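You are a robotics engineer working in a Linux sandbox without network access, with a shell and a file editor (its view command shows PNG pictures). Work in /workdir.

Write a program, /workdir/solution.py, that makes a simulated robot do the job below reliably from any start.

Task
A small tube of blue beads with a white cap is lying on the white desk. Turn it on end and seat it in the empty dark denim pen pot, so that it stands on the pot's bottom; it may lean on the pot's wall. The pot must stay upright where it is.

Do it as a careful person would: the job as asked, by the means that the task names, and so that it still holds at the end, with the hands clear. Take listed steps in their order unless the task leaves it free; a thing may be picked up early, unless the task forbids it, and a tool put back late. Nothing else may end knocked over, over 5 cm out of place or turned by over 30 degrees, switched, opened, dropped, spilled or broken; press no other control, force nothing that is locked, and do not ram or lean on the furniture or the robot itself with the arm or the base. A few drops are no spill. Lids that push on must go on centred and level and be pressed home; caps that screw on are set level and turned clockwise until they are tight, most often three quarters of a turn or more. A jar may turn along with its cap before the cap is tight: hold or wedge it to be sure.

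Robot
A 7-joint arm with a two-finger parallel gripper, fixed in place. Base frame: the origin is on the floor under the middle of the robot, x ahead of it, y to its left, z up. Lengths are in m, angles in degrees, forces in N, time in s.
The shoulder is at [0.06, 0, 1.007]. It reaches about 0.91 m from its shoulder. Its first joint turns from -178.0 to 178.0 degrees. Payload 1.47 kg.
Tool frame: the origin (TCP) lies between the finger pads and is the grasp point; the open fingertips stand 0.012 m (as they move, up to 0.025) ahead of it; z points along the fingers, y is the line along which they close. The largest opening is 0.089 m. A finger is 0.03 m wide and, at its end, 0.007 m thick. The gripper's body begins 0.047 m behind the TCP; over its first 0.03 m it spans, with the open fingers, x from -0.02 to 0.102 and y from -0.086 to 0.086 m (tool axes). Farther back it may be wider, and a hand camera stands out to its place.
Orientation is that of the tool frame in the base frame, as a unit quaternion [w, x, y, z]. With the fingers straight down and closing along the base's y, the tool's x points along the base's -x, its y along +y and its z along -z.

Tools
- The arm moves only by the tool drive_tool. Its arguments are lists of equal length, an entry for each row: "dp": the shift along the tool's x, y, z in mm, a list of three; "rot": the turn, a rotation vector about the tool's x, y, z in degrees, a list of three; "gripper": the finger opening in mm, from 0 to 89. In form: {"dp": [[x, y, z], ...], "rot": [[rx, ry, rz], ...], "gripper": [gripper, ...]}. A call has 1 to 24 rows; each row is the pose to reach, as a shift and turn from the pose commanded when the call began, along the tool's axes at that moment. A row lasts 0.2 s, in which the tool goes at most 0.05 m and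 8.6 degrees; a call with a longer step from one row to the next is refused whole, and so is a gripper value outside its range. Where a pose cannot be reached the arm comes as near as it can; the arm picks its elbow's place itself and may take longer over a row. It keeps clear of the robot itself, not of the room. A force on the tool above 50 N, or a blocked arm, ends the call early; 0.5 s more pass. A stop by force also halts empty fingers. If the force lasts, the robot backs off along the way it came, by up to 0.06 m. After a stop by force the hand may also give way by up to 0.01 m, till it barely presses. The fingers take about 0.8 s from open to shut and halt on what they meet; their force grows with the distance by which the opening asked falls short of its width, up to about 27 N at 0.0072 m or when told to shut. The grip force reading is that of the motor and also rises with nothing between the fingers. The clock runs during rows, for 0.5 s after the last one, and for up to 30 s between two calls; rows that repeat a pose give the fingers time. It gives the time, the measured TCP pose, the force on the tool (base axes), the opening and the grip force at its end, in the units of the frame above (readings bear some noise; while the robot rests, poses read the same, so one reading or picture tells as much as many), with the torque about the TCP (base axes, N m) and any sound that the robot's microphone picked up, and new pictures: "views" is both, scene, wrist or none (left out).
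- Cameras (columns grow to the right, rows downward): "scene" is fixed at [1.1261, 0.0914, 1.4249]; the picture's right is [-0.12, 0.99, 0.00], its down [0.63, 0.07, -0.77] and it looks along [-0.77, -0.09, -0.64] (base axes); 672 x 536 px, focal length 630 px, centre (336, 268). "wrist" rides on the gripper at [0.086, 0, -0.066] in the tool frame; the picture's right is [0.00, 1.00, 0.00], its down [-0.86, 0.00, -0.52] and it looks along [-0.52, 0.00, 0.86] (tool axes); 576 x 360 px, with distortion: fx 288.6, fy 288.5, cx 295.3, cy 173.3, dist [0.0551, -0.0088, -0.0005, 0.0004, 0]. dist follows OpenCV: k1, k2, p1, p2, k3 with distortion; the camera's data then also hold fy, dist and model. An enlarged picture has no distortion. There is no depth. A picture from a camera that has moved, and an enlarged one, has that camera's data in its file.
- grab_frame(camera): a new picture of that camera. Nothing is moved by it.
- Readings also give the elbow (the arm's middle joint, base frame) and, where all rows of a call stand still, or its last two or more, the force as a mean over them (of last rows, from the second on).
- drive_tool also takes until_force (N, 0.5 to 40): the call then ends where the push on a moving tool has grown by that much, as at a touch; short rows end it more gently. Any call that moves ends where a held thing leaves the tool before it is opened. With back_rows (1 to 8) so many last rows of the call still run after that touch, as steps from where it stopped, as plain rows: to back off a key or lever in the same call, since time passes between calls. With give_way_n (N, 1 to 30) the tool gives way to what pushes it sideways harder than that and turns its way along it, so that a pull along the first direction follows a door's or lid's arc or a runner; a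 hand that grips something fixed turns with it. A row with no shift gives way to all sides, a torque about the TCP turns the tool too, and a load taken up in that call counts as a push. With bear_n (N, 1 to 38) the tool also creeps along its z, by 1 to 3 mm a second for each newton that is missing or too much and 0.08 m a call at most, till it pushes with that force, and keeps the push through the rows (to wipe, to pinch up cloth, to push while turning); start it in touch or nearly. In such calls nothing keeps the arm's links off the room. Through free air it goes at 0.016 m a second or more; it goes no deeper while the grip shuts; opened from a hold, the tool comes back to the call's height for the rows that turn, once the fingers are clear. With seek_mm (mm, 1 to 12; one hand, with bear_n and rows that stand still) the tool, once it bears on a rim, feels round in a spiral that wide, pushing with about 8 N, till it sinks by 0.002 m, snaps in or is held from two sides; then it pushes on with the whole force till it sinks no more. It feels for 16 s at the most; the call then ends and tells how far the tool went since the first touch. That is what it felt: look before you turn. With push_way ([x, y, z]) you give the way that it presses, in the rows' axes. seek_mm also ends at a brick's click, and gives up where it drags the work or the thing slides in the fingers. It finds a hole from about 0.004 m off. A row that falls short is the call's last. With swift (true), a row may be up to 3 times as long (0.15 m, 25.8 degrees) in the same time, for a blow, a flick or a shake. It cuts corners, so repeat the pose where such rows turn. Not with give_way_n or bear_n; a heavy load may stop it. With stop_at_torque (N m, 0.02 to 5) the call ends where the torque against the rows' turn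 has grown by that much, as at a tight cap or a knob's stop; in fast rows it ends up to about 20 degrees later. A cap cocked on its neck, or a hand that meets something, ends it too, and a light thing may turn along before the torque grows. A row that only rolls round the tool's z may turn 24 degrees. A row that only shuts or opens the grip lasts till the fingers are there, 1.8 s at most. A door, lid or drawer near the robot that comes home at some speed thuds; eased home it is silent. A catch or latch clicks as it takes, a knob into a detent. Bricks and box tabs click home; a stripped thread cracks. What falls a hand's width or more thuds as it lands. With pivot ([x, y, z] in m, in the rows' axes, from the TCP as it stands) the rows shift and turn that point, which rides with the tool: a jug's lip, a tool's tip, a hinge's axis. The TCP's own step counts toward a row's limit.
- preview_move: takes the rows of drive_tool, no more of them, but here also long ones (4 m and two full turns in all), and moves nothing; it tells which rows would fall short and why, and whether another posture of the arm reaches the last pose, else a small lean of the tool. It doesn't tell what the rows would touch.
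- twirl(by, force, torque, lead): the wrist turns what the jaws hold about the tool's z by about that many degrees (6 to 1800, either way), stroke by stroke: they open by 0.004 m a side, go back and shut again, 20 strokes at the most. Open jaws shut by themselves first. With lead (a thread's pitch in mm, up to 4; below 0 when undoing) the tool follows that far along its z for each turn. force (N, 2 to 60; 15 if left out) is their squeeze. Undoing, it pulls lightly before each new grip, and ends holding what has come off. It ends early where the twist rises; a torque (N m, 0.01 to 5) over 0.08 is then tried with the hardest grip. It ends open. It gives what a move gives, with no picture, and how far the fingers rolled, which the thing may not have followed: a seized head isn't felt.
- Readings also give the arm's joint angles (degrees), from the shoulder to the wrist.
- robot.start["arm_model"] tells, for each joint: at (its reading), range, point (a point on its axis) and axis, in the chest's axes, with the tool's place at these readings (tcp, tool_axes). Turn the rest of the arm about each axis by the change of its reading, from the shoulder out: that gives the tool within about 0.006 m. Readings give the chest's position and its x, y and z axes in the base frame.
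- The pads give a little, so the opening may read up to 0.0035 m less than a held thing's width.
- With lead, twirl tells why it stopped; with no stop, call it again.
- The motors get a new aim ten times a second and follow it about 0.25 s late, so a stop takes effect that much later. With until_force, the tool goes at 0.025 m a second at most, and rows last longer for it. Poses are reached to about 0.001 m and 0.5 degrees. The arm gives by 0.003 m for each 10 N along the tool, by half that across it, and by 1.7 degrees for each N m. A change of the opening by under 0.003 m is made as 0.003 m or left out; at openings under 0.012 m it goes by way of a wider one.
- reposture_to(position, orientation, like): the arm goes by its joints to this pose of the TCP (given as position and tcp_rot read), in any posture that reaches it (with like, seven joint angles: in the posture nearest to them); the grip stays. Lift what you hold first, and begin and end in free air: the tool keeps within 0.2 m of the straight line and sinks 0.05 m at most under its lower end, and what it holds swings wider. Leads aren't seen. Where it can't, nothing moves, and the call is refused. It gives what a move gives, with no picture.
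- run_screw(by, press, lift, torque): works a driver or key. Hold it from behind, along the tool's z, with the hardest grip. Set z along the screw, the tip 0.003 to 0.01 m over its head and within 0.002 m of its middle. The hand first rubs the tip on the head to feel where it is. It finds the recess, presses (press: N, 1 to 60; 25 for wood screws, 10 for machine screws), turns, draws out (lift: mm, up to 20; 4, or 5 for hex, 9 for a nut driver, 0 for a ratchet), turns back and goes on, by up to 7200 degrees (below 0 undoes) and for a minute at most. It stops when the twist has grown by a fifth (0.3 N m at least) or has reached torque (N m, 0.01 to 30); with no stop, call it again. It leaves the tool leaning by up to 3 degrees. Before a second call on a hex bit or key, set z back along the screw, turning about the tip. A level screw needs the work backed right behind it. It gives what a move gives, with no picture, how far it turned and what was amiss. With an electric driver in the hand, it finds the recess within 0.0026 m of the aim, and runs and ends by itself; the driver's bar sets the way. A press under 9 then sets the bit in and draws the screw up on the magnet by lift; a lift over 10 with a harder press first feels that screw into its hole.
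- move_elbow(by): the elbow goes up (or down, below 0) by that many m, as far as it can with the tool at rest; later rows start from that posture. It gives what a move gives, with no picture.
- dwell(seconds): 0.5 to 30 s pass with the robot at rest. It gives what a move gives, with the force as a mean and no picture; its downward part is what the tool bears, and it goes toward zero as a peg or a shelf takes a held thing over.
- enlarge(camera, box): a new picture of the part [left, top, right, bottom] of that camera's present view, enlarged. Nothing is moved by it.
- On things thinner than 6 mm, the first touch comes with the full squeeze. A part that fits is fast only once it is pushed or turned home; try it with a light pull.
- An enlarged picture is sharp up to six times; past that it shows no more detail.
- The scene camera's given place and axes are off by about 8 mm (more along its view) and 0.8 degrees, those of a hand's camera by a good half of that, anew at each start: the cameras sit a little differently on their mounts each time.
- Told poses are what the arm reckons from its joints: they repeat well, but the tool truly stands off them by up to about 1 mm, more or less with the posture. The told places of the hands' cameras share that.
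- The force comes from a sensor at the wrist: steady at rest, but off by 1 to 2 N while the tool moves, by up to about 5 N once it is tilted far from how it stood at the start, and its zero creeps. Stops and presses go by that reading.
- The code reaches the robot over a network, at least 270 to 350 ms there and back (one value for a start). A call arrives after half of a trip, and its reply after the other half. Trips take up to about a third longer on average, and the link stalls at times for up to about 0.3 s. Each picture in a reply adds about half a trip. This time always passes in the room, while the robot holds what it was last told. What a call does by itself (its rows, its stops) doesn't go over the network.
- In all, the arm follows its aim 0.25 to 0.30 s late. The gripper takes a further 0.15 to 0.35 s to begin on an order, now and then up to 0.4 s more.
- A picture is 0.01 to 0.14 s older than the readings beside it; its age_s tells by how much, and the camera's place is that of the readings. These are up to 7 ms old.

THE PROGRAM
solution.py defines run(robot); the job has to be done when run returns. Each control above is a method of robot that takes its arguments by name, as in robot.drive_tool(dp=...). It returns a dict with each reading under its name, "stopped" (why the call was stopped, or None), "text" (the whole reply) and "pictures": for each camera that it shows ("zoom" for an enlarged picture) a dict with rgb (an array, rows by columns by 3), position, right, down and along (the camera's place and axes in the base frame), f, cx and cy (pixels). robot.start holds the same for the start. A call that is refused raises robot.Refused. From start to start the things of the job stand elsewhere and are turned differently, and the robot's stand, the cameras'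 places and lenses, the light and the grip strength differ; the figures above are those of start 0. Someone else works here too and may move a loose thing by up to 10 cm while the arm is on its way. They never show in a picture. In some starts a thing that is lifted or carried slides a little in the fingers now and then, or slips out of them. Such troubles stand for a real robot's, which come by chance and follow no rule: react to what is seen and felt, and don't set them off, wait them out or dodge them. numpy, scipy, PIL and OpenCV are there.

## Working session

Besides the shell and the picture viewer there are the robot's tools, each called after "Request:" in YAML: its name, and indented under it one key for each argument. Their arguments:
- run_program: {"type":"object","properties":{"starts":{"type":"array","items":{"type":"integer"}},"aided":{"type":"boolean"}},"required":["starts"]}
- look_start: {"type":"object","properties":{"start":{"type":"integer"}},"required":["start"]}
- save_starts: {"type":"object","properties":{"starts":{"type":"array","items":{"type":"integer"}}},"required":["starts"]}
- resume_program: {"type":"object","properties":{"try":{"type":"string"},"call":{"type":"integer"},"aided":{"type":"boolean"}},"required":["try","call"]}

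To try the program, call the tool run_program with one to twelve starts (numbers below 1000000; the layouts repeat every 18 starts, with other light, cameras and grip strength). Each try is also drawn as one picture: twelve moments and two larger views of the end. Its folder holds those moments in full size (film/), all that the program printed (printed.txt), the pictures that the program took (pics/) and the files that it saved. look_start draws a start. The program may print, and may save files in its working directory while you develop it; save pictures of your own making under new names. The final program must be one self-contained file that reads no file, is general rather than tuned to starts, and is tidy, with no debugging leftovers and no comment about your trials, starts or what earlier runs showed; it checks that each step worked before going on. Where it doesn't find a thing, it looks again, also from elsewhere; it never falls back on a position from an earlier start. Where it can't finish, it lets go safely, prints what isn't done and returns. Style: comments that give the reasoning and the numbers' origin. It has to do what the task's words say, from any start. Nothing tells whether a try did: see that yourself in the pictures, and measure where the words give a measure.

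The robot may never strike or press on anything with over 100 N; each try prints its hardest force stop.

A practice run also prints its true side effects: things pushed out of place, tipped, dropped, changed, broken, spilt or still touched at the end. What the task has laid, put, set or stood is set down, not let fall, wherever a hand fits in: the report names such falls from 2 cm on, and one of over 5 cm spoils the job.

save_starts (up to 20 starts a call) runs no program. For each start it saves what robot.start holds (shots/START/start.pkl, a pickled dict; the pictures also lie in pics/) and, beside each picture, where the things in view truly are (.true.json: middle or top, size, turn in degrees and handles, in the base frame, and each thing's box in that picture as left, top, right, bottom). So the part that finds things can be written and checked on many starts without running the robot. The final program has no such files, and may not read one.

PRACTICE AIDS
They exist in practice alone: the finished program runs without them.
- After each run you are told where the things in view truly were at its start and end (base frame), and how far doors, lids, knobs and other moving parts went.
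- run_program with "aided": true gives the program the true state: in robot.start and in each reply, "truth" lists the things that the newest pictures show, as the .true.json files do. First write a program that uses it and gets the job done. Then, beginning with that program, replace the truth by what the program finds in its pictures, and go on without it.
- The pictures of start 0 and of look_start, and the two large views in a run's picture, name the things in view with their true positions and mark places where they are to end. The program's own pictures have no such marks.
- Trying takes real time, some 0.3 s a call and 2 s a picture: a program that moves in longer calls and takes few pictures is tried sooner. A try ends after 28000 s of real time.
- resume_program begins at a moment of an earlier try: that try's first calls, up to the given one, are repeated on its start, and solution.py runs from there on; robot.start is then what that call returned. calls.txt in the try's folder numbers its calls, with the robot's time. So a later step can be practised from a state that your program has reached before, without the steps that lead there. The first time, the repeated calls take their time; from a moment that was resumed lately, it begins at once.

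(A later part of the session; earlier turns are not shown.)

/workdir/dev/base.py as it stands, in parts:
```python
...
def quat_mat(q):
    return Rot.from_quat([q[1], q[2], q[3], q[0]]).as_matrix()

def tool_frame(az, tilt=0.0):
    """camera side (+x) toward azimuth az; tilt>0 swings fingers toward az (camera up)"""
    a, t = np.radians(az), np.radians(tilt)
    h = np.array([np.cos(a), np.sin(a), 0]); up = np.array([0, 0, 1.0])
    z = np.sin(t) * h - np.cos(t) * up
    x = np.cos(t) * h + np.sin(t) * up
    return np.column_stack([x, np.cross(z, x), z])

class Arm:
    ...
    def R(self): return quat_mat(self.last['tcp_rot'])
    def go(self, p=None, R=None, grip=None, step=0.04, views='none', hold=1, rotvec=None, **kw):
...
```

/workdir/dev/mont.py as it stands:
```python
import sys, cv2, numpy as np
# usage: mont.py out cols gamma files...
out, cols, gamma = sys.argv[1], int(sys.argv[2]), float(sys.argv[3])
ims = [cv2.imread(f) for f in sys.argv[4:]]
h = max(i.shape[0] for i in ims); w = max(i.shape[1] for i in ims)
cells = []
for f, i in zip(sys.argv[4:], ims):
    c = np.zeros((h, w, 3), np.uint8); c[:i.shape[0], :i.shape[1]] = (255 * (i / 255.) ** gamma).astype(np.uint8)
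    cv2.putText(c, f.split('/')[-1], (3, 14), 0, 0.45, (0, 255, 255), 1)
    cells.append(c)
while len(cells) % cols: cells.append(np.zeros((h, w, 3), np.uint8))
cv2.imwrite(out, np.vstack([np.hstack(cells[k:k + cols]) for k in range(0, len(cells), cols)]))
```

View /workdir/pics/m.png

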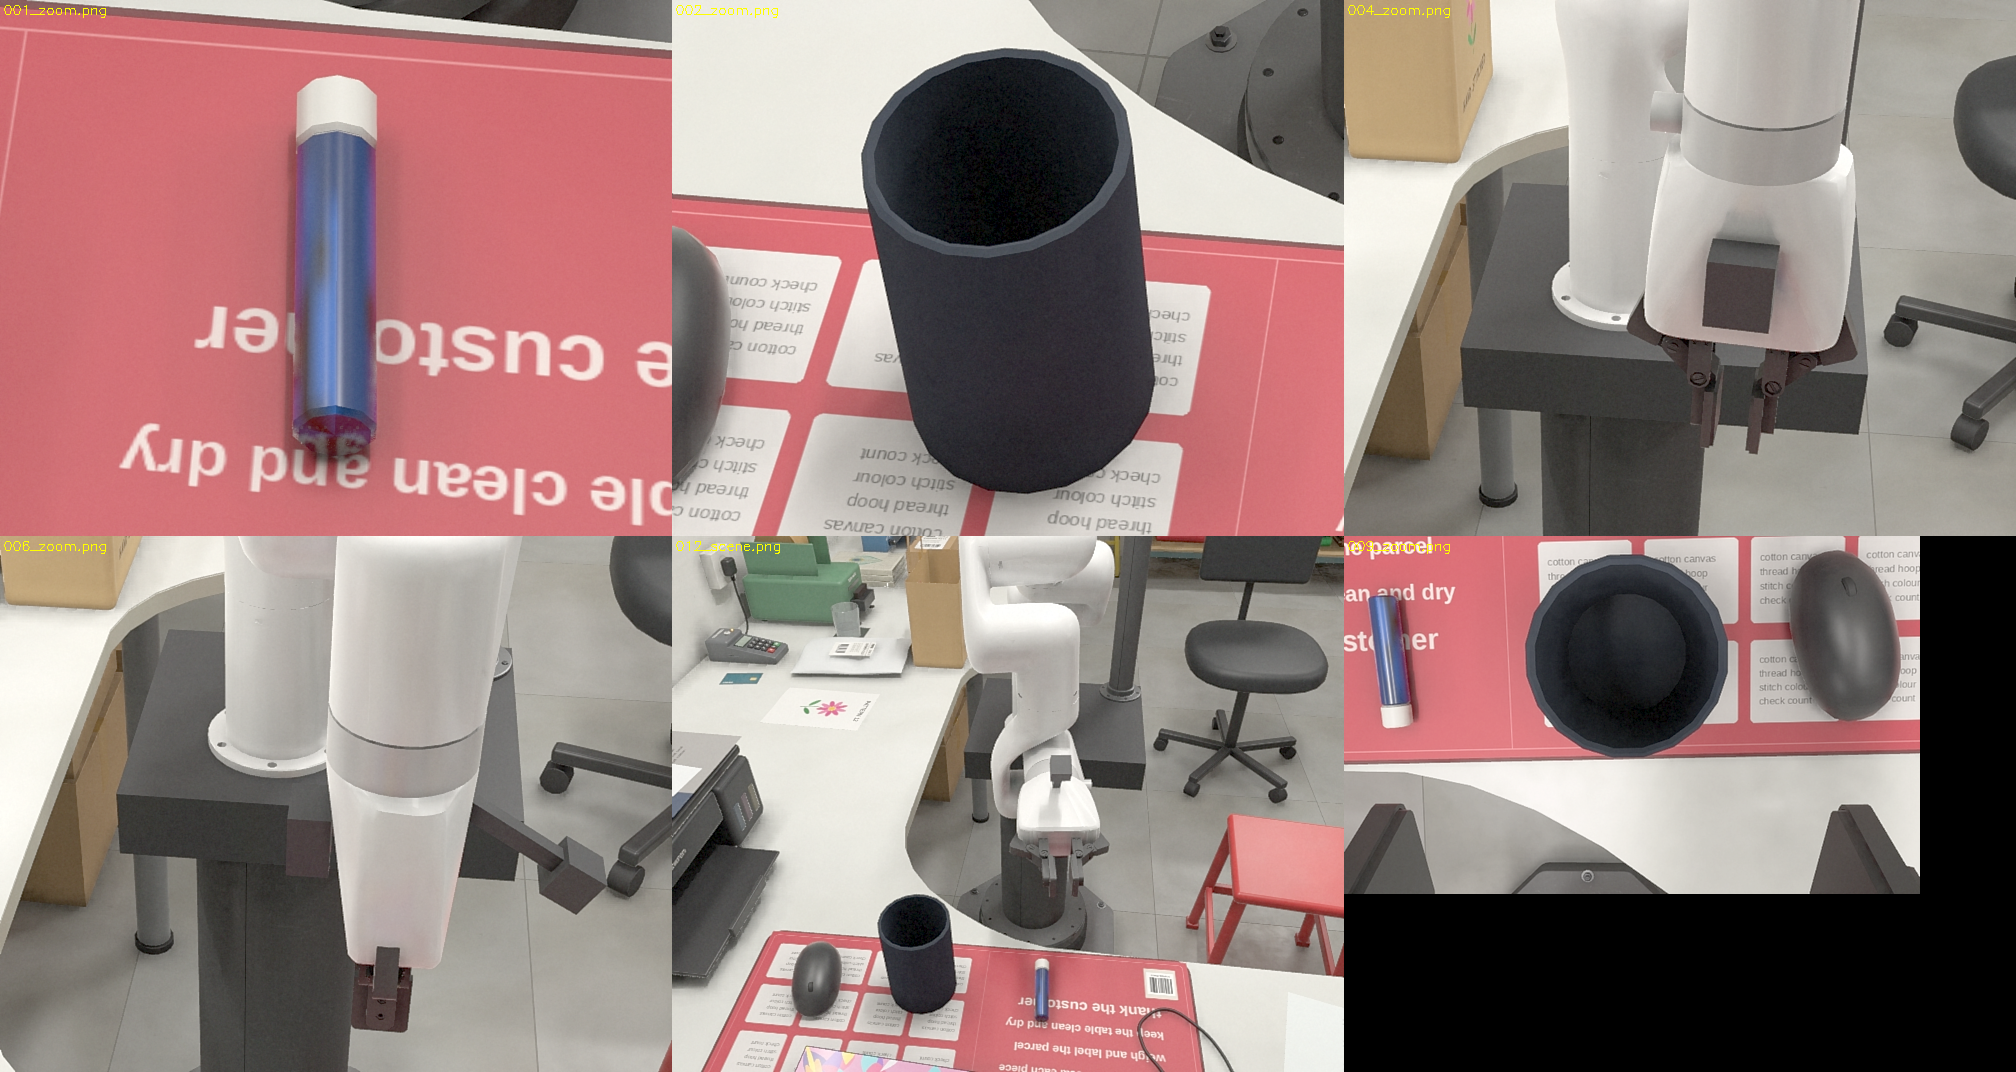

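View /workdir/pics/m2.png

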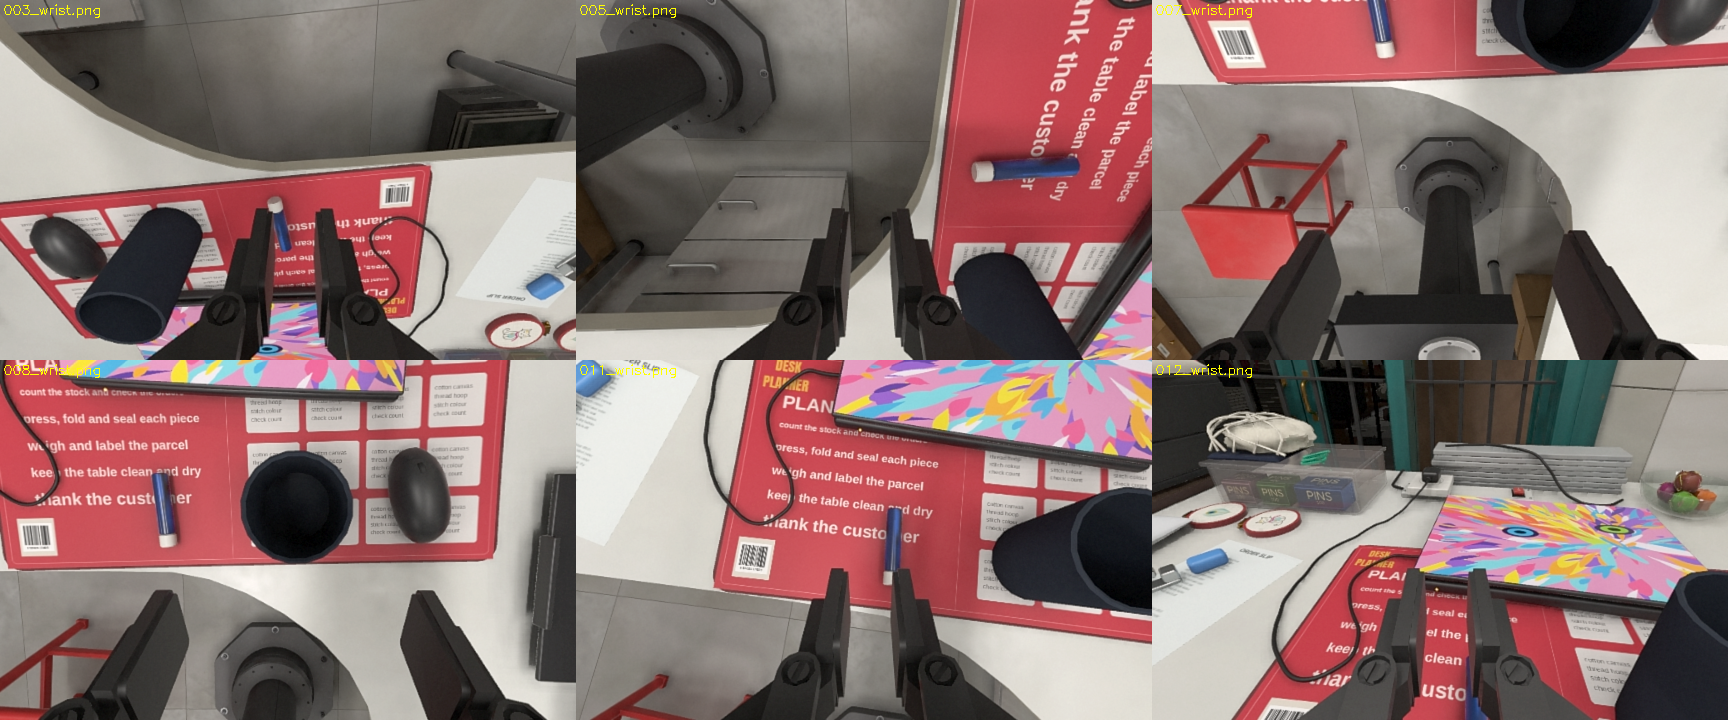

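```bash
cd /workdir; cat > dev/t2.py <<'EOF'
def proj(c, P):
    d = np.asarray(P) - c['position']
    return np.array([c['cx'] + c['f'] * d @ c['right'] / (d @ c['along']), c['cy'] + c['f'] * d @ c['down'] / (d @ c['along'])])
def run(robot):
    a = Arm(robot)
    c = robot.start['pictures']['scene']
    P = np.array([0.56, -0.17, 1.0])
    v = c['position'] - P; v /= np.linalg.norm(v)
    z = np.array([0, 0, -1.0]); z -= v * (z @ v); z /= np.linalg.norm(z)
    R1 = np.column_stack([v, np.cross(z, v), z])
    a.go([0.5, 0.05, 1.05], tool_frame(90, 0), grip=17)
    log = []
    def shot(half=45, back=0.02):
        u = proj(c, a.p - back * a.R[:, 2])
        r = robot.enlarge(camera='scene', box=[int(u[0] - half * 1.25), int(u[1] - half), int(u[0] + half * 1.25), int(u[1] + half)])
        log.append((a.last['position'], a.last['tcp_rot'], a.last['opening'], r['pictures']['zoom']))
    a.go(P, R1, grip=17, hold=4); a.go(P, R1, hold=2); shot(); shot(110, 0.07)
    a.go(P, R1, grip=24, hold=6); shot()
    a.go(P, R1, grip=40, hold=6); shot(110, 0.07)
    R2 = R1 @ Rot.from_euler('z', -90, degrees=True).as_matrix()
    a.go(P, R2, grip=17, hold=6); a.go(P, R2, hold=2); shot(); shot(110, 0.07)
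    pickle.dump(log, open('hand.pkl', 'wb'))
EOF
cat dev/base.py dev/t2.py > solution.py
```

```text
(no output)
```

Request:
run_program:
  starts: [0]
  aided: true

```text
start 0: the program ran to its end; ended at 22 s after 13 calls; force stops 0; side effects: none; picture: runs/003_start0/film.png
truly, at the start (base frame, m): tube of seed beads middle [0.68, 0.065, 0.751], turned 95.0 degrees; denim pen pot middle [0.686, -0.085, 0.805], turned 82.0 degrees
truly, at the end (base frame, m): tube of seed beads middle [0.68, 0.065, 0.751], turned 95.0 degrees; denim pen pot middle [0.686, -0.085, 0.805], turned 82.0 degrees; mouse middle [0.697, -0.221, 0.759], turned -75.0 degrees; printer output tray middle [0.605, -0.421, 0.761], slid to 0.075 (shut 0.0, open 0.085); desk mat middle [0.762, -0.028, 0.741], turned -89.0 degrees; newspaper middle [0.57, -0.56, 0.896], its own corners [[0.762, -0.436, 0.896], [0.382, -0.429, 0.896], [0.378, -0.684, 0.897], [0.758, -0.691, 0.897]], 100% lying open; sheet of paper middle [0.605, -0.57, 0.897], its own corners [[0.765, -0.484, 0.897], [0.47, -0.448, 0.897], [0.445, -0.656, 0.896], [0.739, -0.692, 0.896]], 100% lying open
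truly, parts that move: printer output tray slides from 0 (shut) to 85 (open) mm: 75 at the start, 75 to 75 on the way, 75 at the end
go [0.5  0.05 1.05] -> [0.5001, 0.0493, 1.0497] ang err 0.30 [32.4, -8.0, -24.3, 111.2, -3.1, 75.9, -80.9] open 0.0168 F [-0.2, 0.0, 0.0] t 3.5
go [ 0.56 -0.17  1.  ] -> [0.5607, -0.1692, 1.0015] ang err 0.34 [18.5, -4.7, -44.1, 124.0, 34.8, 42.1, -73.6] open 0.0168 F [0.0, 0.0, 0.2] t 7.2
go [ 0.56 -0.17  1.  ] -> [0.5597, -0.1704, 0.9995] ang err 0.31 [18.5, -4.8, -44.3, 124.6, 35.6, 41.5, -74.7] open 0.0168 F [0.0, -0.3, -0.1] t 8.6
go [ 0.56 -0.17  1.  ] -> [0.5607, -0.1692, 1.0006] ang err 0.31 [18.6, -4.8, -44.1, 124.5, 35.5, 41.6, -74.4] open 0.0236 F [-0.3, -0.4, 0.2] t 11.7
go [ 0.56 -0.17  1.  ] -> [0.5599, -0.1704, 0.9997] ang err 0.24 [18.4, -4.6, -44.2, 124.2, 35.1, 42.0, -74.1] open 0.0396 F [-0.1, -0.1, 0.3] t 14.4
go [ 0.56 -0.17  1.  ] -> [0.5603, -0.1703, 0.9997] ang err 0.31 [27.7, -5.6, -53.0, 124.5, 33.5, 41.1, -162.6] open 0.0168 F [-0.3, -0.4, 0.1] t 19.3
go [ 0.56 -0.17  1.  ] -> [0.5593, -0.1699, 0.9997] ang err 0.09 [27.6, -5.9, -53.0, 124.8, 33.6, 41.0, -163.1] open 0.0168 F [-0.2, -0.3, 0.1] t 20.7
```

```bash
cd /workdir; ls runs/003_start0; cat > dev/handview.py <<'EOF'
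import pickle, numpy as np, cv2, sys
sys.path.insert(0,'dev')
from base import *
log=pickle.load(open('runs/003_start0/hand.pkl','rb'))
cells=[]
for k,(p,q,o,c) in enumerate(log):
    R=quat_mat(q); p=np.array(p)
    ax=R[:,1] if k<4 else R[:,0]
    s=0.00018 if k in(0,2,4) else 0.0004
    W,H=660,540
    zc=-0.018 if k in(0,2,4) else -0.07
    u,v=np.meshgrid((np.arange(W)-W/2)*s,(np.arange(H)-H/2)*s+zc)
    P=p+u[...,None]*ax+v[...,None]*R[:,2]-c['position']
    d=P@c['along']
    im=cv2.remap(c['rgb'],(c['cx']+c['f']*(P@c['right'])/d).astype('f4'),(c['cy']+c['f']*(P@c['down'])/d).astype('f4'),cv2.INTER_LINEAR)
    im=(255*(im/255.)**0.5).astype('u1')
    g=10 if s<0.0003 else 20
    for m in range(-200,200,g):
        x=int(round(W/2+m/1000/s)); y=int(round(H/2+(m/1000-zc)/s))
        if 0<=x<W: im[::4,x]=(0,255,0); cv2.putText(im,str(m),(x+2,12),0,0.4,(255,0,0),1)
        if 0<=y<H: im[y,::4]=(0,255,0); cv2.putText(im,str(m),(2,y-2),0,0.4,(255,0,0),1)
    cells.append(im)
cv2.imwrite('pics/m.png',np.vstack([np.hstack(cells[:3]),np.hstack(cells[3:])])[:,:,::-1])
EOF
python3 dev/handview.py
```

```text
calls.txt
film
film.png
hand.pkl
pics
printed.txt
solution.py
```

View /workdir/pics/m.png

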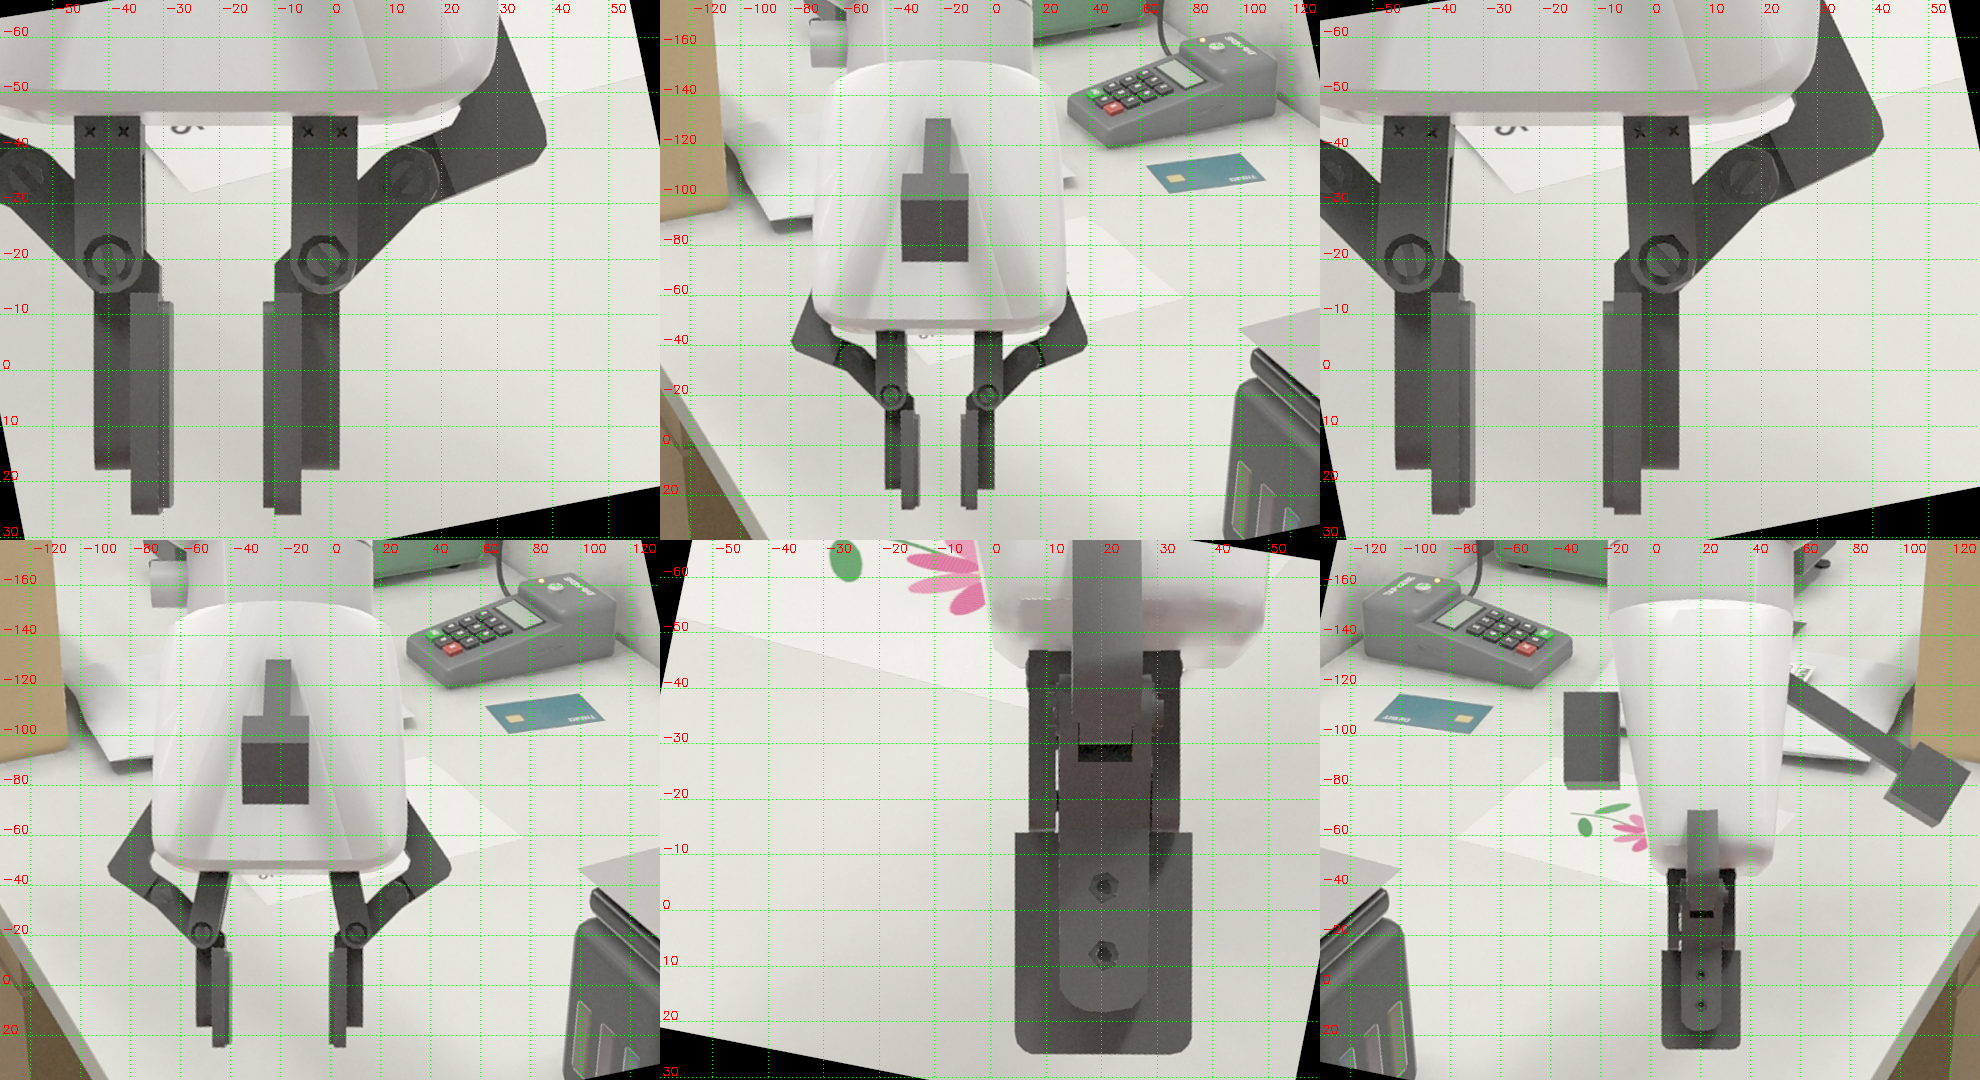

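```bash
cd /workdir; cat > dev/t3.py <<'EOF'
def thing(r, name):
    for t in r.get('truth') or []:
        if t['name'].startswith(name): return t
def show(robot, tag, cam='scene'):
    r = robot.grab_frame(camera=cam)
    t = thing(r, 'tube'); p = thing(r, 'denim')
    print('  TRUTH', tag, t and {k: v for k, v in t.items() if k != 'name'}, p and (p['centre'], p['tilt']))
    return t, p
def touch(a, d, dist, f=2.5, step=0.001):
    n = int(np.ceil(dist / step))
    rows = [(a.R.T @ np.asarray(d) * step * 1000 * k).tolist() for k in range(1, n + 1)]
    r = a.last = a.robot.drive_tool(dp=rows, rot=[[0, 0, 0]] * n, gripper=[a.grip] * n, until_force=f)
    print('touch', r['stopped'], r['position'], r['wrist_force'], r['wrist_torque'], r['opening'], r['clock'])
    return r
def run(robot):
    a = Arm(robot)
    up = np.array([0, 0, 1.0])
    t, pot = thing(robot.start, 'tube'), thing(robot.start, 'denim')
    c = np.array(t['centre']); cap = t['yaw'] + 90; u = np.array([np.cos(np.radians(cap)), np.sin(np.radians(cap)), 0])
    P = np.array(pot['centre'])
    a.go([0.5, 0.1, 1.05], tool_frame(90, 0), grip=20)
    # depth test with empty fingers
    Rv = tool_frame(0, 0)
    a.go([P[0], P[1], 0.93], Rv, grip=23, hold=2); a.go([P[0], P[1], 0.86], Rv, hold=2); a.go([P[0], P[1], 0.86], Rv, hold=2, views='both')
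    r = touch(a, -up, 0.024); print(r['text'])
    show(robot, 'depth')
    a.go([P[0], P[1], 0.95], Rv)
    t1 = 45
    Rg = tool_frame(cap + 180, t1)
    # lowest corner of the finger above the tube point 55 mm from the foot
    corner = np.array([-0.016, 0, 0.0255])
    g = c + u * (0.055 - 0.041); g[2] = 0.742
    pg = g - Rg @ corner
    a.go(pg + 0.15 * up, Rg, grip=36, hold=2, views='both')
    a.go(pg + 0.008 * up, Rg, hold=2); a.go(pg + 0.008 * up, Rg, hold=2, views='both')
    r = touch(a, -up, 0.016); print('expected z', pg[2])
    a.go(a.p + 0.001 * up, Rg, hold=3); a.go(a.p + 0.001 * up, Rg, hold=3)
    r = a.go(a.p, Rg, grip=0, hold=0, views='both'); print(r['text'])
    show(robot, 'closed')
    pc, Rc = a.p, a.R
    foot_t = Rc.T @ (c - 0.041 * u - pc); ax_t = Rc.T @ u
    a.go(a.p + 0.10 * up, Rg, views='both'); show(robot, 'lifted')
    Rs = tool_frame(135, -(90 - t1))
    S = np.array([0.69, 0.08, 0.742])
    ps = S - Rs @ foot_t
    print('axis', Rs @ ax_t)
    a.go(ps + 0.05 * up, Rs, views='both', hold=2); show(robot, 'turned')
    a.go(ps + 0.008 * up, Rs, hold=2); a.go(ps + 0.008 * up, Rs, hold=2)
    r = touch(a, -up, 0.016); print('expected z', ps[2]); show(robot, 'touched')
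    a.go(a.p, a.R, grip=45, hold=0, views='both'); t, _ = show(robot, 'released')
    a.go(a.p - 0.05 * a.R[:, 2] + 0.02 * up, a.R, views='both'); t, _ = show(robot, 'backed')
    c = np.array(t['centre'])
    Rv = tool_frame(90, 0)
    top = np.array([c[0], c[1], 0.742 + 0.082])
    pr = top + (0.0255 - 0.009) * up
    a.go(pr + 0.04 * up, Rv, hold=2, views='both')
    a.go(pr, Rv, hold=2); a.go(pr, Rv, hold=2)
    r = a.go(a.p, Rv, grip=0, hold=0, views='both'); print(r['opening'], r['grip_force']); show(robot, 'regrip')
    a.go(pr + 0.145 * up, Rv, views='both'); show(robot, 'lift2')
    Rv = tool_frame(0, 0)
    a.go([P[0], P[1], pr[2] + 0.145], Rv, hold=2, views='both'); show(robot, 'over pot')
    a.go([P[0], P[1], 0.858], Rv, hold=2); a.go([P[0], P[1], 0.858], Rv, hold=2, views='both')
    r = touch(a, -up, 0.018); show(robot, 'bottom', 'wrist')
    r = a.go(a.p, a.R, grip=23, hold=0, views='both'); print(r['opening']); show(robot, 'let go', 'wrist')
    a.go(a.p + 0.06 * up, a.R, views='both'); show(robot, 'out', 'wrist')
    a.go([P[0] - 0.045, P[1], 0.96], tool_frame(0, 25), grip=89, views='both'); show(robot, 'end', 'wrist')
EOF
cat dev/base.py dev/t3.py > solution.py
```

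```text
(no output)
```

Request:
run_program:
  starts: [0]
  aided: true

```text
start 0: the program ran to its end; ended at 84 s after 47 calls; force stops 0; side effects: none; picture: runs/004_start0/film.png
truly, at the start (base frame, m): tube of seed beads middle [0.68, 0.065, 0.751], turned 95.0 degrees; denim pen pot middle [0.686, -0.085, 0.805], turned 82.0 degrees
truly, at the end (base frame, m): tube of seed beads middle [0.694, -0.074, 0.788], turned 130.0 degrees; denim pen pot middle [0.686, -0.085, 0.805], turned 82.0 degrees; mouse middle [0.697, -0.221, 0.759], turned -75.0 degrees; desk mat middle [0.762, -0.028, 0.741], turned -89.0 degrees; laptop lid middle [0.925, -0.025, 0.767], turned to -0.0 degrees (shut 0.0, open 105.0); laptop middle [0.925, -0.025, 0.75], turned -92.0 degrees; printer output tray middle [0.605, -0.421, 0.761], slid to 0.075 (shut 0.0, open 0.085); laptop cord middle [0.851, 0.236, 0.747]
truly, parts that move: laptop lid turns from 0 (shut) to 105 (open) degrees: -0 at the start, -0 to -0 on the way, -0 at the end; printer output tray slides from 0 (shut) to 85 (open) mm: 75 at the start, 75 to 75 on the way, 75 at the end
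 -94.9] open 0.024 F [0.3, 0.1, -0.1] t 60.0
0.024 27.1
  TRUTH regrip {'centre': [0.688, 0.081, 0.784], 'size': [0.016, 0.082, 0.018], 'yaw': -135.0, 'tilt': 91, 'foot_top_z': [0.743, 0.825]} ([0.686, -0.085, 0.805], 0)
go [0.688  0.081  0.9855] -> [0.6872, 0.0811, 0.9858] ang err 0.11 [27.0, 36.6, -31.2, 67.4, 18.3, 80.6, -92.0] open 0.024 F [0.1, 0.0, 0.0] t 62.7
  TRUTH lift2 {'centre': [0.687, 0.081, 0.929], 'size': [0.016, 0.082, 0.018], 'yaw': -135.0, 'tilt': 91, 'foot_top_z': [0.888, 0.97]} ([0.686, -0.085, 0.805], 0)
go [ 0.686  -0.085   0.9855] -> [0.6861, -0.0849, 0.9864] ang err 0.43 [20.4, 40.8, -46.7, 66.9, 28.5, 83.1, -22.2] open 0.024 F [-0.2, -0.1, -0.1] t 67.2
  TRUTH over pot {'centre': [0.686, -0.085, 0.93], 'size': [0.016, 0.082, 0.018], 'yaw': 135.0, 'tilt': 91, 'foot_top_z': [0.889, 0.971]} ([0.686, -0.085, 0.805], 0)
go [ 0.686 -0.085  0.858] -> [0.6864, -0.0853, 0.8575] ang err 0.26 [22.7, 46.5, -44.2, 80.5, 33.5, 66.6, -25.7] open 0.024 F [0.3, -0.1, 0.0] t 70.0
go [ 0.686 -0.085  0.858] -> [0.6864, -0.0845, 0.8585] ang err 0.26 [22.8, 46.4, -44.3, 80.5, 33.4, 66.7, -25.6] open 0.024 F [0.3, -0.2, -0.2] t 71.4
touch stopped in row 17: the force on the tool changed by as much as was asked; the commanded pose now lies on the row's line, as far along as the tool got [0.6869, -0.0849, 0.8445] [-0.2, -0.1, 1.1] [0.04, -0.01, 0.0] 0.024 76.0
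  TRUTH bottom {'centre': [0.686, -0.085, 0.788], 'size': [0.016, 0.082, 0.018], 'yaw': 135.0, 'tilt': 91, 'foot_top_z': [0.747, 0.829]} ([0.686, -0.085, 0.805], 0)
go [ 0.6869 -0.0849  0.8445] -> [0.6862, -0.0848, 0.844] ang err 0.40 [22.6, 47.1, -43.5, 81.6, 33.8, 64.6, -26.1] open 0.024 F [0.3, -0.4, 0.7] t 78.2
0.024
  TRUTH let go {'centre': [0.686, -0.085, 0.787], 'size': [0.016, 0.082, 0.018], 'yaw': 134.0, 'tilt': 90, 'foot_top_z': [0.746, 0.828]} ([0.686, -0.085, 0.803], 0)
go [ 0.6862 -0.0848  0.904 ] -> [0.6863, -0.0847, 0.904] ang err 0.11 [22.3, 43.1, -44.7, 77.5, 30.4, 71.5, -24.1] open 0.024 F [0.1, 0.2, -0.3] t 80.3
  TRUTH out {'centre': [0.686, -0.085, 0.848], 'size': [0.016, 0.082, 0.018], 'yaw': 134.0, 'tilt': 90, 'foot_top_z': [0.807, 0.889]} ([0.686, -0.085, 0.805], 0)
go [ 0.641 -0.085  0.96 ] -> [0.6406, -0.0854, 0.9605] ang err 0.12 [44.3, 13.9, -56.0, 116.7, 28.1, 33.3, -29.1] open 0.0887 F [0.2, -0.4, 0.2] t 82.9
  TRUTH end {'centre': [0.694, -0.074, 0.788], 'size': [0.016, 0.082, 0.018], 'yaw': 130.0, 'tilt': 107, 'foot_top_z': [0.746, 0.83]} ([0.686, -0.085, 0.805], 0)
```

```bash
cd /workdir; head -n 52 runs/004_start0/printed.txt | cut -c1-260 | grep -v -e '^chest' -e '^elbow' -e '^tcp_rot' -e '^joints allow'; ls runs/004_start0/pics | grep png | tr '\n' ' '
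```

```text
go [0.5  0.1  1.05] -> [0.4999, 0.0998, 1.0496] ang err 0.23 [34.9, -5.9, -21.0, 109.4, -2.1, 76.2, -75.4] open 0.0196 F [0.0, 0.0, 0.1] t 3.5
go [ 0.686 -0.085  0.93 ] -> [0.687, -0.0841, 0.9302] ang err 0.41 [15.2, 38.5, -34.0, 74.9, 21.6, 72.9, -19.7] open 0.0228 F [0.0, 0.1, -0.2] t 7.2
go [ 0.686 -0.085  0.86 ] -> [0.6862, -0.0856, 0.8608] ang err 0.38 [15.3, 41.7, -32.1, 81.5, 23.0, 63.3, -20.5] open 0.0228 F [0.1, -0.1, 0.1] t 8.8
go [ 0.686 -0.085  0.86 ] -> [0.6861, -0.0846, 0.86] ang err 0.28 [15.0, 41.7, -31.9, 81.4, 23.3, 63.5, -20.7] open 0.0228 F [-0.1, 0.0, 0.2] t 10.2
touch stopped in row 18: the force on the tool changed by as much as was asked; the commanded pose now lies on the row's line, as far along as the tool got [0.6862, -0.0845, 0.8442] [0.0, -0.3, 0.3] [0.02, 0.0, 0.0] 0.0224 14.9
clock: 14.9
position: [0.6862, -0.0845, 0.8442]
wrist_force: [0.0, -0.3, 0.3]
wrist_torque: [0.02, 0.0, 0.0]
opening: 0.0224
grip_force: 0.1
joint angles: [14.7, 42.8, -31.2, 82.1, 23.8, 61.7, -21.0]
stopped in row 18: the force on the tool changed by as much as was asked; the commanded pose now lies on the row's line, as far along as the tool got
  TRUTH depth {'centre': [0.68, 0.065, 0.751], 'size': [0.016, 0.082, 0.018], 'yaw': 95.0, 'tilt': 0, 'foot_top_z': [0.742, 0.76]} ([0.686, -0.085, 0.805], 0)
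go [ 0.686 -0.085  0.95 ] -> [0.6863, -0.0853, 0.9506] ang err 0.28 [13.6, 37.2, -32.3, 72.8, 19.8, 75.3, -18.2] open 0.0228 F [0.1, -0.1, -0.3] t 17.0
go [0.6594 0.0632 0.9213] -> [0.6587, 0.0629, 0.9199] ang err 0.37 [8.0, 14.0, 6.0, 129.0, 44.3, -10.9, -38.8] open 0.0355 F [-0.4, -0.2, 0.3] t 19.7
go [0.6594 0.0632 0.7793] -> [0.6592, 0.0632, 0.7798] ang err 0.27 [-15.0, 40.1, 29.5, 127.3, 28.6, -33.8, -35.4] open 0.0355 F [0.1, -0.4, 0.2] t 22.0
go [0.6594 0.0632 0.7793] -> [0.6592, 0.0631, 0.7799] ang err 0.21 [-14.9, 40.1, 29.5, 127.3, 28.6, -33.7, -35.4] open 0.0355 F [-0.2, -0.1, 0.3] t 23.5
touch stopped in row 10: the force on the tool changed by as much as was asked; the commanded pose now lies on the row's line, as far along as the tool got [0.6594, 0.0631, 0.7712] [-0.3, -0.5, 0.5] [0.07, -0.01, 0.02] 0.0355 26.6
expected z 0.7713449314192418
go [0.6594 0.0631 0.7722] -> [0.659, 0.0639, 0.7719] ang err 0.50 [-15.9, 42.0, 30.0, 127.1, 26.5, -35.4, -34.5] open 0.0355 F [-0.2, -0.2, 0.2] t 28.3
go [0.659  0.0639 0.7729] -> [0.6592, 0.0641, 0.7731] ang err 0.21 [-14.8, 41.3, 29.2, 126.9, 27.9, -34.5, -35.2] open 0.0355 F [-0.1, -0.3, 0.5] t 29.9
go [0.6592 0.0641 0.7731] -> [0.6592, 0.064, 0.7732] ang err 0.21 [-14.8, 41.3, 29.2, 126.9, 27.9, -34.5, -35.2] open 0.016 F [0.2, -0.5, 0.6] t 31.4
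clock: 31.4
position: [0.6592, 0.064, 0.7732]
wrist_force: [0.2, -0.5, 0.6]
wrist_torque: [0.07, 0.03, 0.02]
opening: 0.016
grip_force: 26.4
joint angles: [-14.8, 41.3, 29.2, 126.9, 27.9, -34.5, -35.2]
  TRUTH closed {'centre': [0.68, 0.066, 0.751], 'size': [0.016, 0.082, 0.018], 'yaw': 94.0, 'tilt': 0, 'foot_top_z': [0.742, 0.761]} ([0.686, -0.085, 0.805], 0)
go [0.6592 0.064  0.8732] -> [0.6589, 0.0638, 0.8737] ang err 0.35 [-10.0, 22.3, 25.1, 129.9, 38.1, -20.6, -37.1] open 0.016 F [-0.2, -0.4, 0.0] t 33.8
  TRUTH lifted {'centre': [0.68, 0.066, 0.851], 'size': [0.016, 0.082, 0.018], 'yaw': 94.0, 'tilt': 1, 'foot_top_z': [0.842, 0.861]} ([0.686, -0.085, 0.805], 0)
axis [ 0.00180066 -0.00283356  0.99999436]
go [0.6739 0.095  0.8539] -> [0.6741, 0.0949, 0.8536] ang err 0.25 [62.7, 40.7, -51.7, 111.0, -25.7, 24.7, -88.9] open 0.016 F [0.2, 0.0, 0.0] t 40.7
  TRUTH turned {'centre': [0.689, 0.08, 0.831], 'size': [0.016, 0.082, 0.018], 'yaw': -135.0, 'tilt': 90, 'foot_top_z': [0.79, 0.872]} ([0.686, -0.085, 0.805], 0)
go [0.6739 0.095  0.8119] -> [0.6733, 0.094, 0.8116] ang err 0.25 [60.8, 45.9, -49.8, 110.9, -25.6, 20.6, -85.5] open 0.016 F [0.1, 0.0, -0.1] t 43.1
go [0.6739 0.095  0.8119] -> [0.6742, 0.0953, 0.8117] ang err 0.25 [60.7, 46.0, -49.6, 110.6, -25.5, 20.8, -85.6] open 0.016 F [0.3, 0.0, -0.2] t 44.5
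touch stopped in row 8: the force on the tool changed by as much as was asked; the commanded pose now lies on the row's line, as far along as the tool got [0.6742, 0.0954, 0.806] [0.2, 0.1, 0.4] [0.02, 0.03, -0.01] 0.016 47.0
expected z 0.8038798392049703
  TRUTH touched {'centre': [0.688, 0.08, 0.783], 'size': [0.016, 0.082, 0.018], 'yaw': -135.0, 'tilt': 90, 'foot_top_z': [0.742, 0.825]} ([0.686, -0.085, 0.805], 0)
go [0.6742 0.0954 0.806 ] -> [0.6742, 0.0953, 0.8061] ang err 0.00 [60.5, 46.7, -49.3, 110.5, -25.5, 20.3, -85.1] open 0.0449 F [-0.1, 0.1, 0.1] t 49.0
000_scene.png 000_wrist.png 005_scene.png 005_wrist.png 007_scene.png 009_scene.png 009_wrist.png 011_scene.png 011_wrist.png 016_scene.png 016_wrist.png 017_scene.png 018_scene.png 018_wrist.png 019_scene.png 022_scene.png 022_wrist.png 023_scene.png 028_scene.png 029_scene.png 029_wrist.png 030_scene.png 031_scene.png 031_wrist.png 032_scene.png 033_scene.png 033_wrist.png 036_scene.png 036_wrist.png 037_scene.png 038_scene.png 038_wrist.png 039_scene.png 040_scene.png 040_wrist.png 041_scene.png 043_scene.png 043_wrist.png 045_wrist.png 046_scene.png 046_wrist.png 047_wrist.png 048_scene.png 048_wrist.png 049_wrist.png 050_scene.png 050_wrist.png 051_wrist.png 
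```

View /workdir/runs/004_start0/film.png

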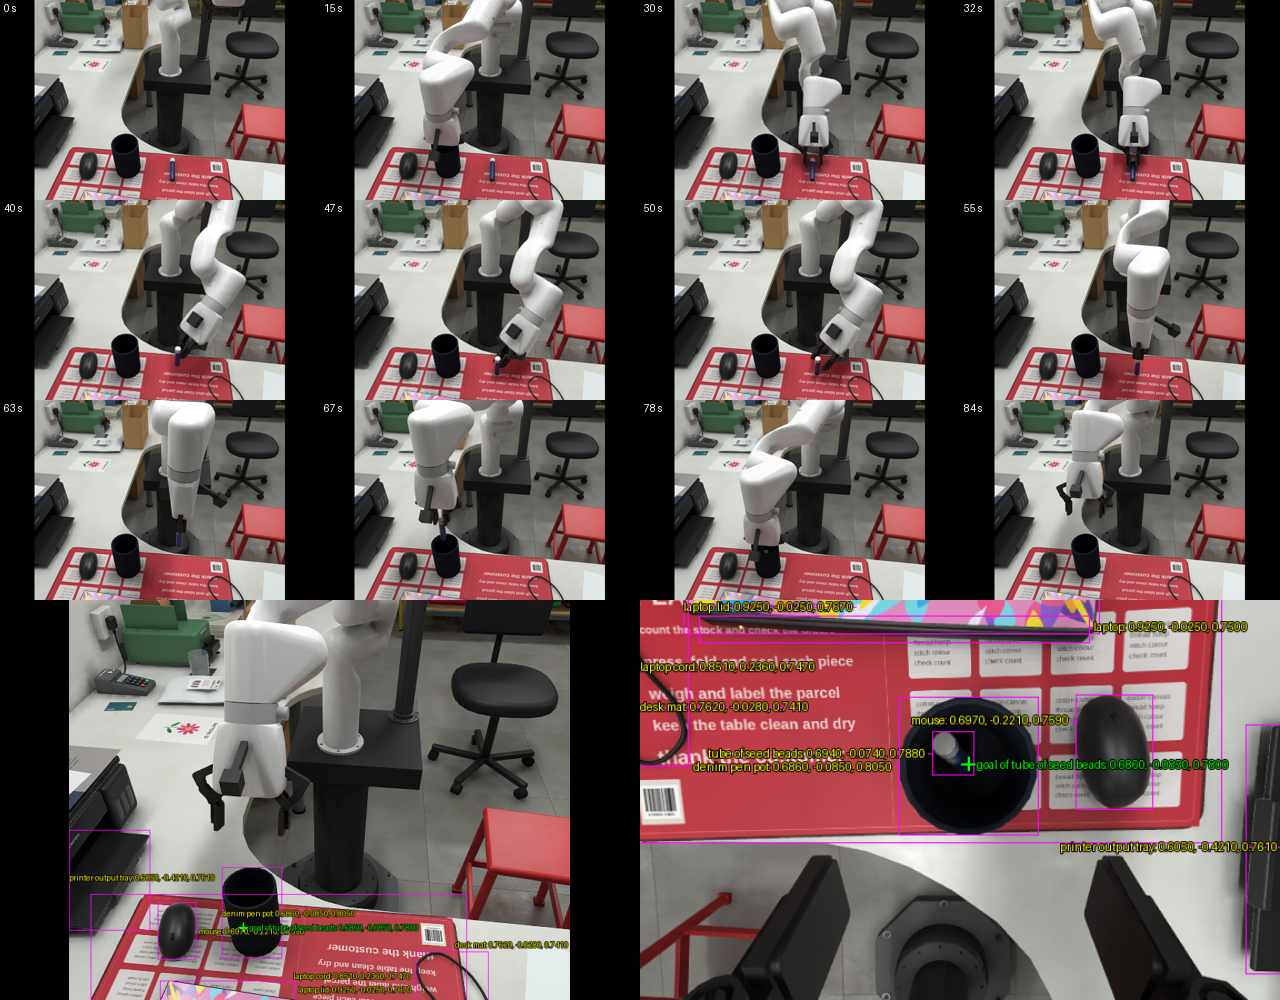

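```bash
cd /workdir; P=runs/004_start0/pics; python3 dev/mont.py pics/m.png 3 0.8 $P/009_wrist.png $P/011_wrist.png $P/018_wrist.png $P/022_wrist.png $P/029_wrist.png $P/031_wrist.png $P/033_wrist.png $P/036_wrist.png $P/038_wrist.png $P/040_wrist.png $P/043_wrist.png $P/050_wrist.png
```

```text
(no output)
```

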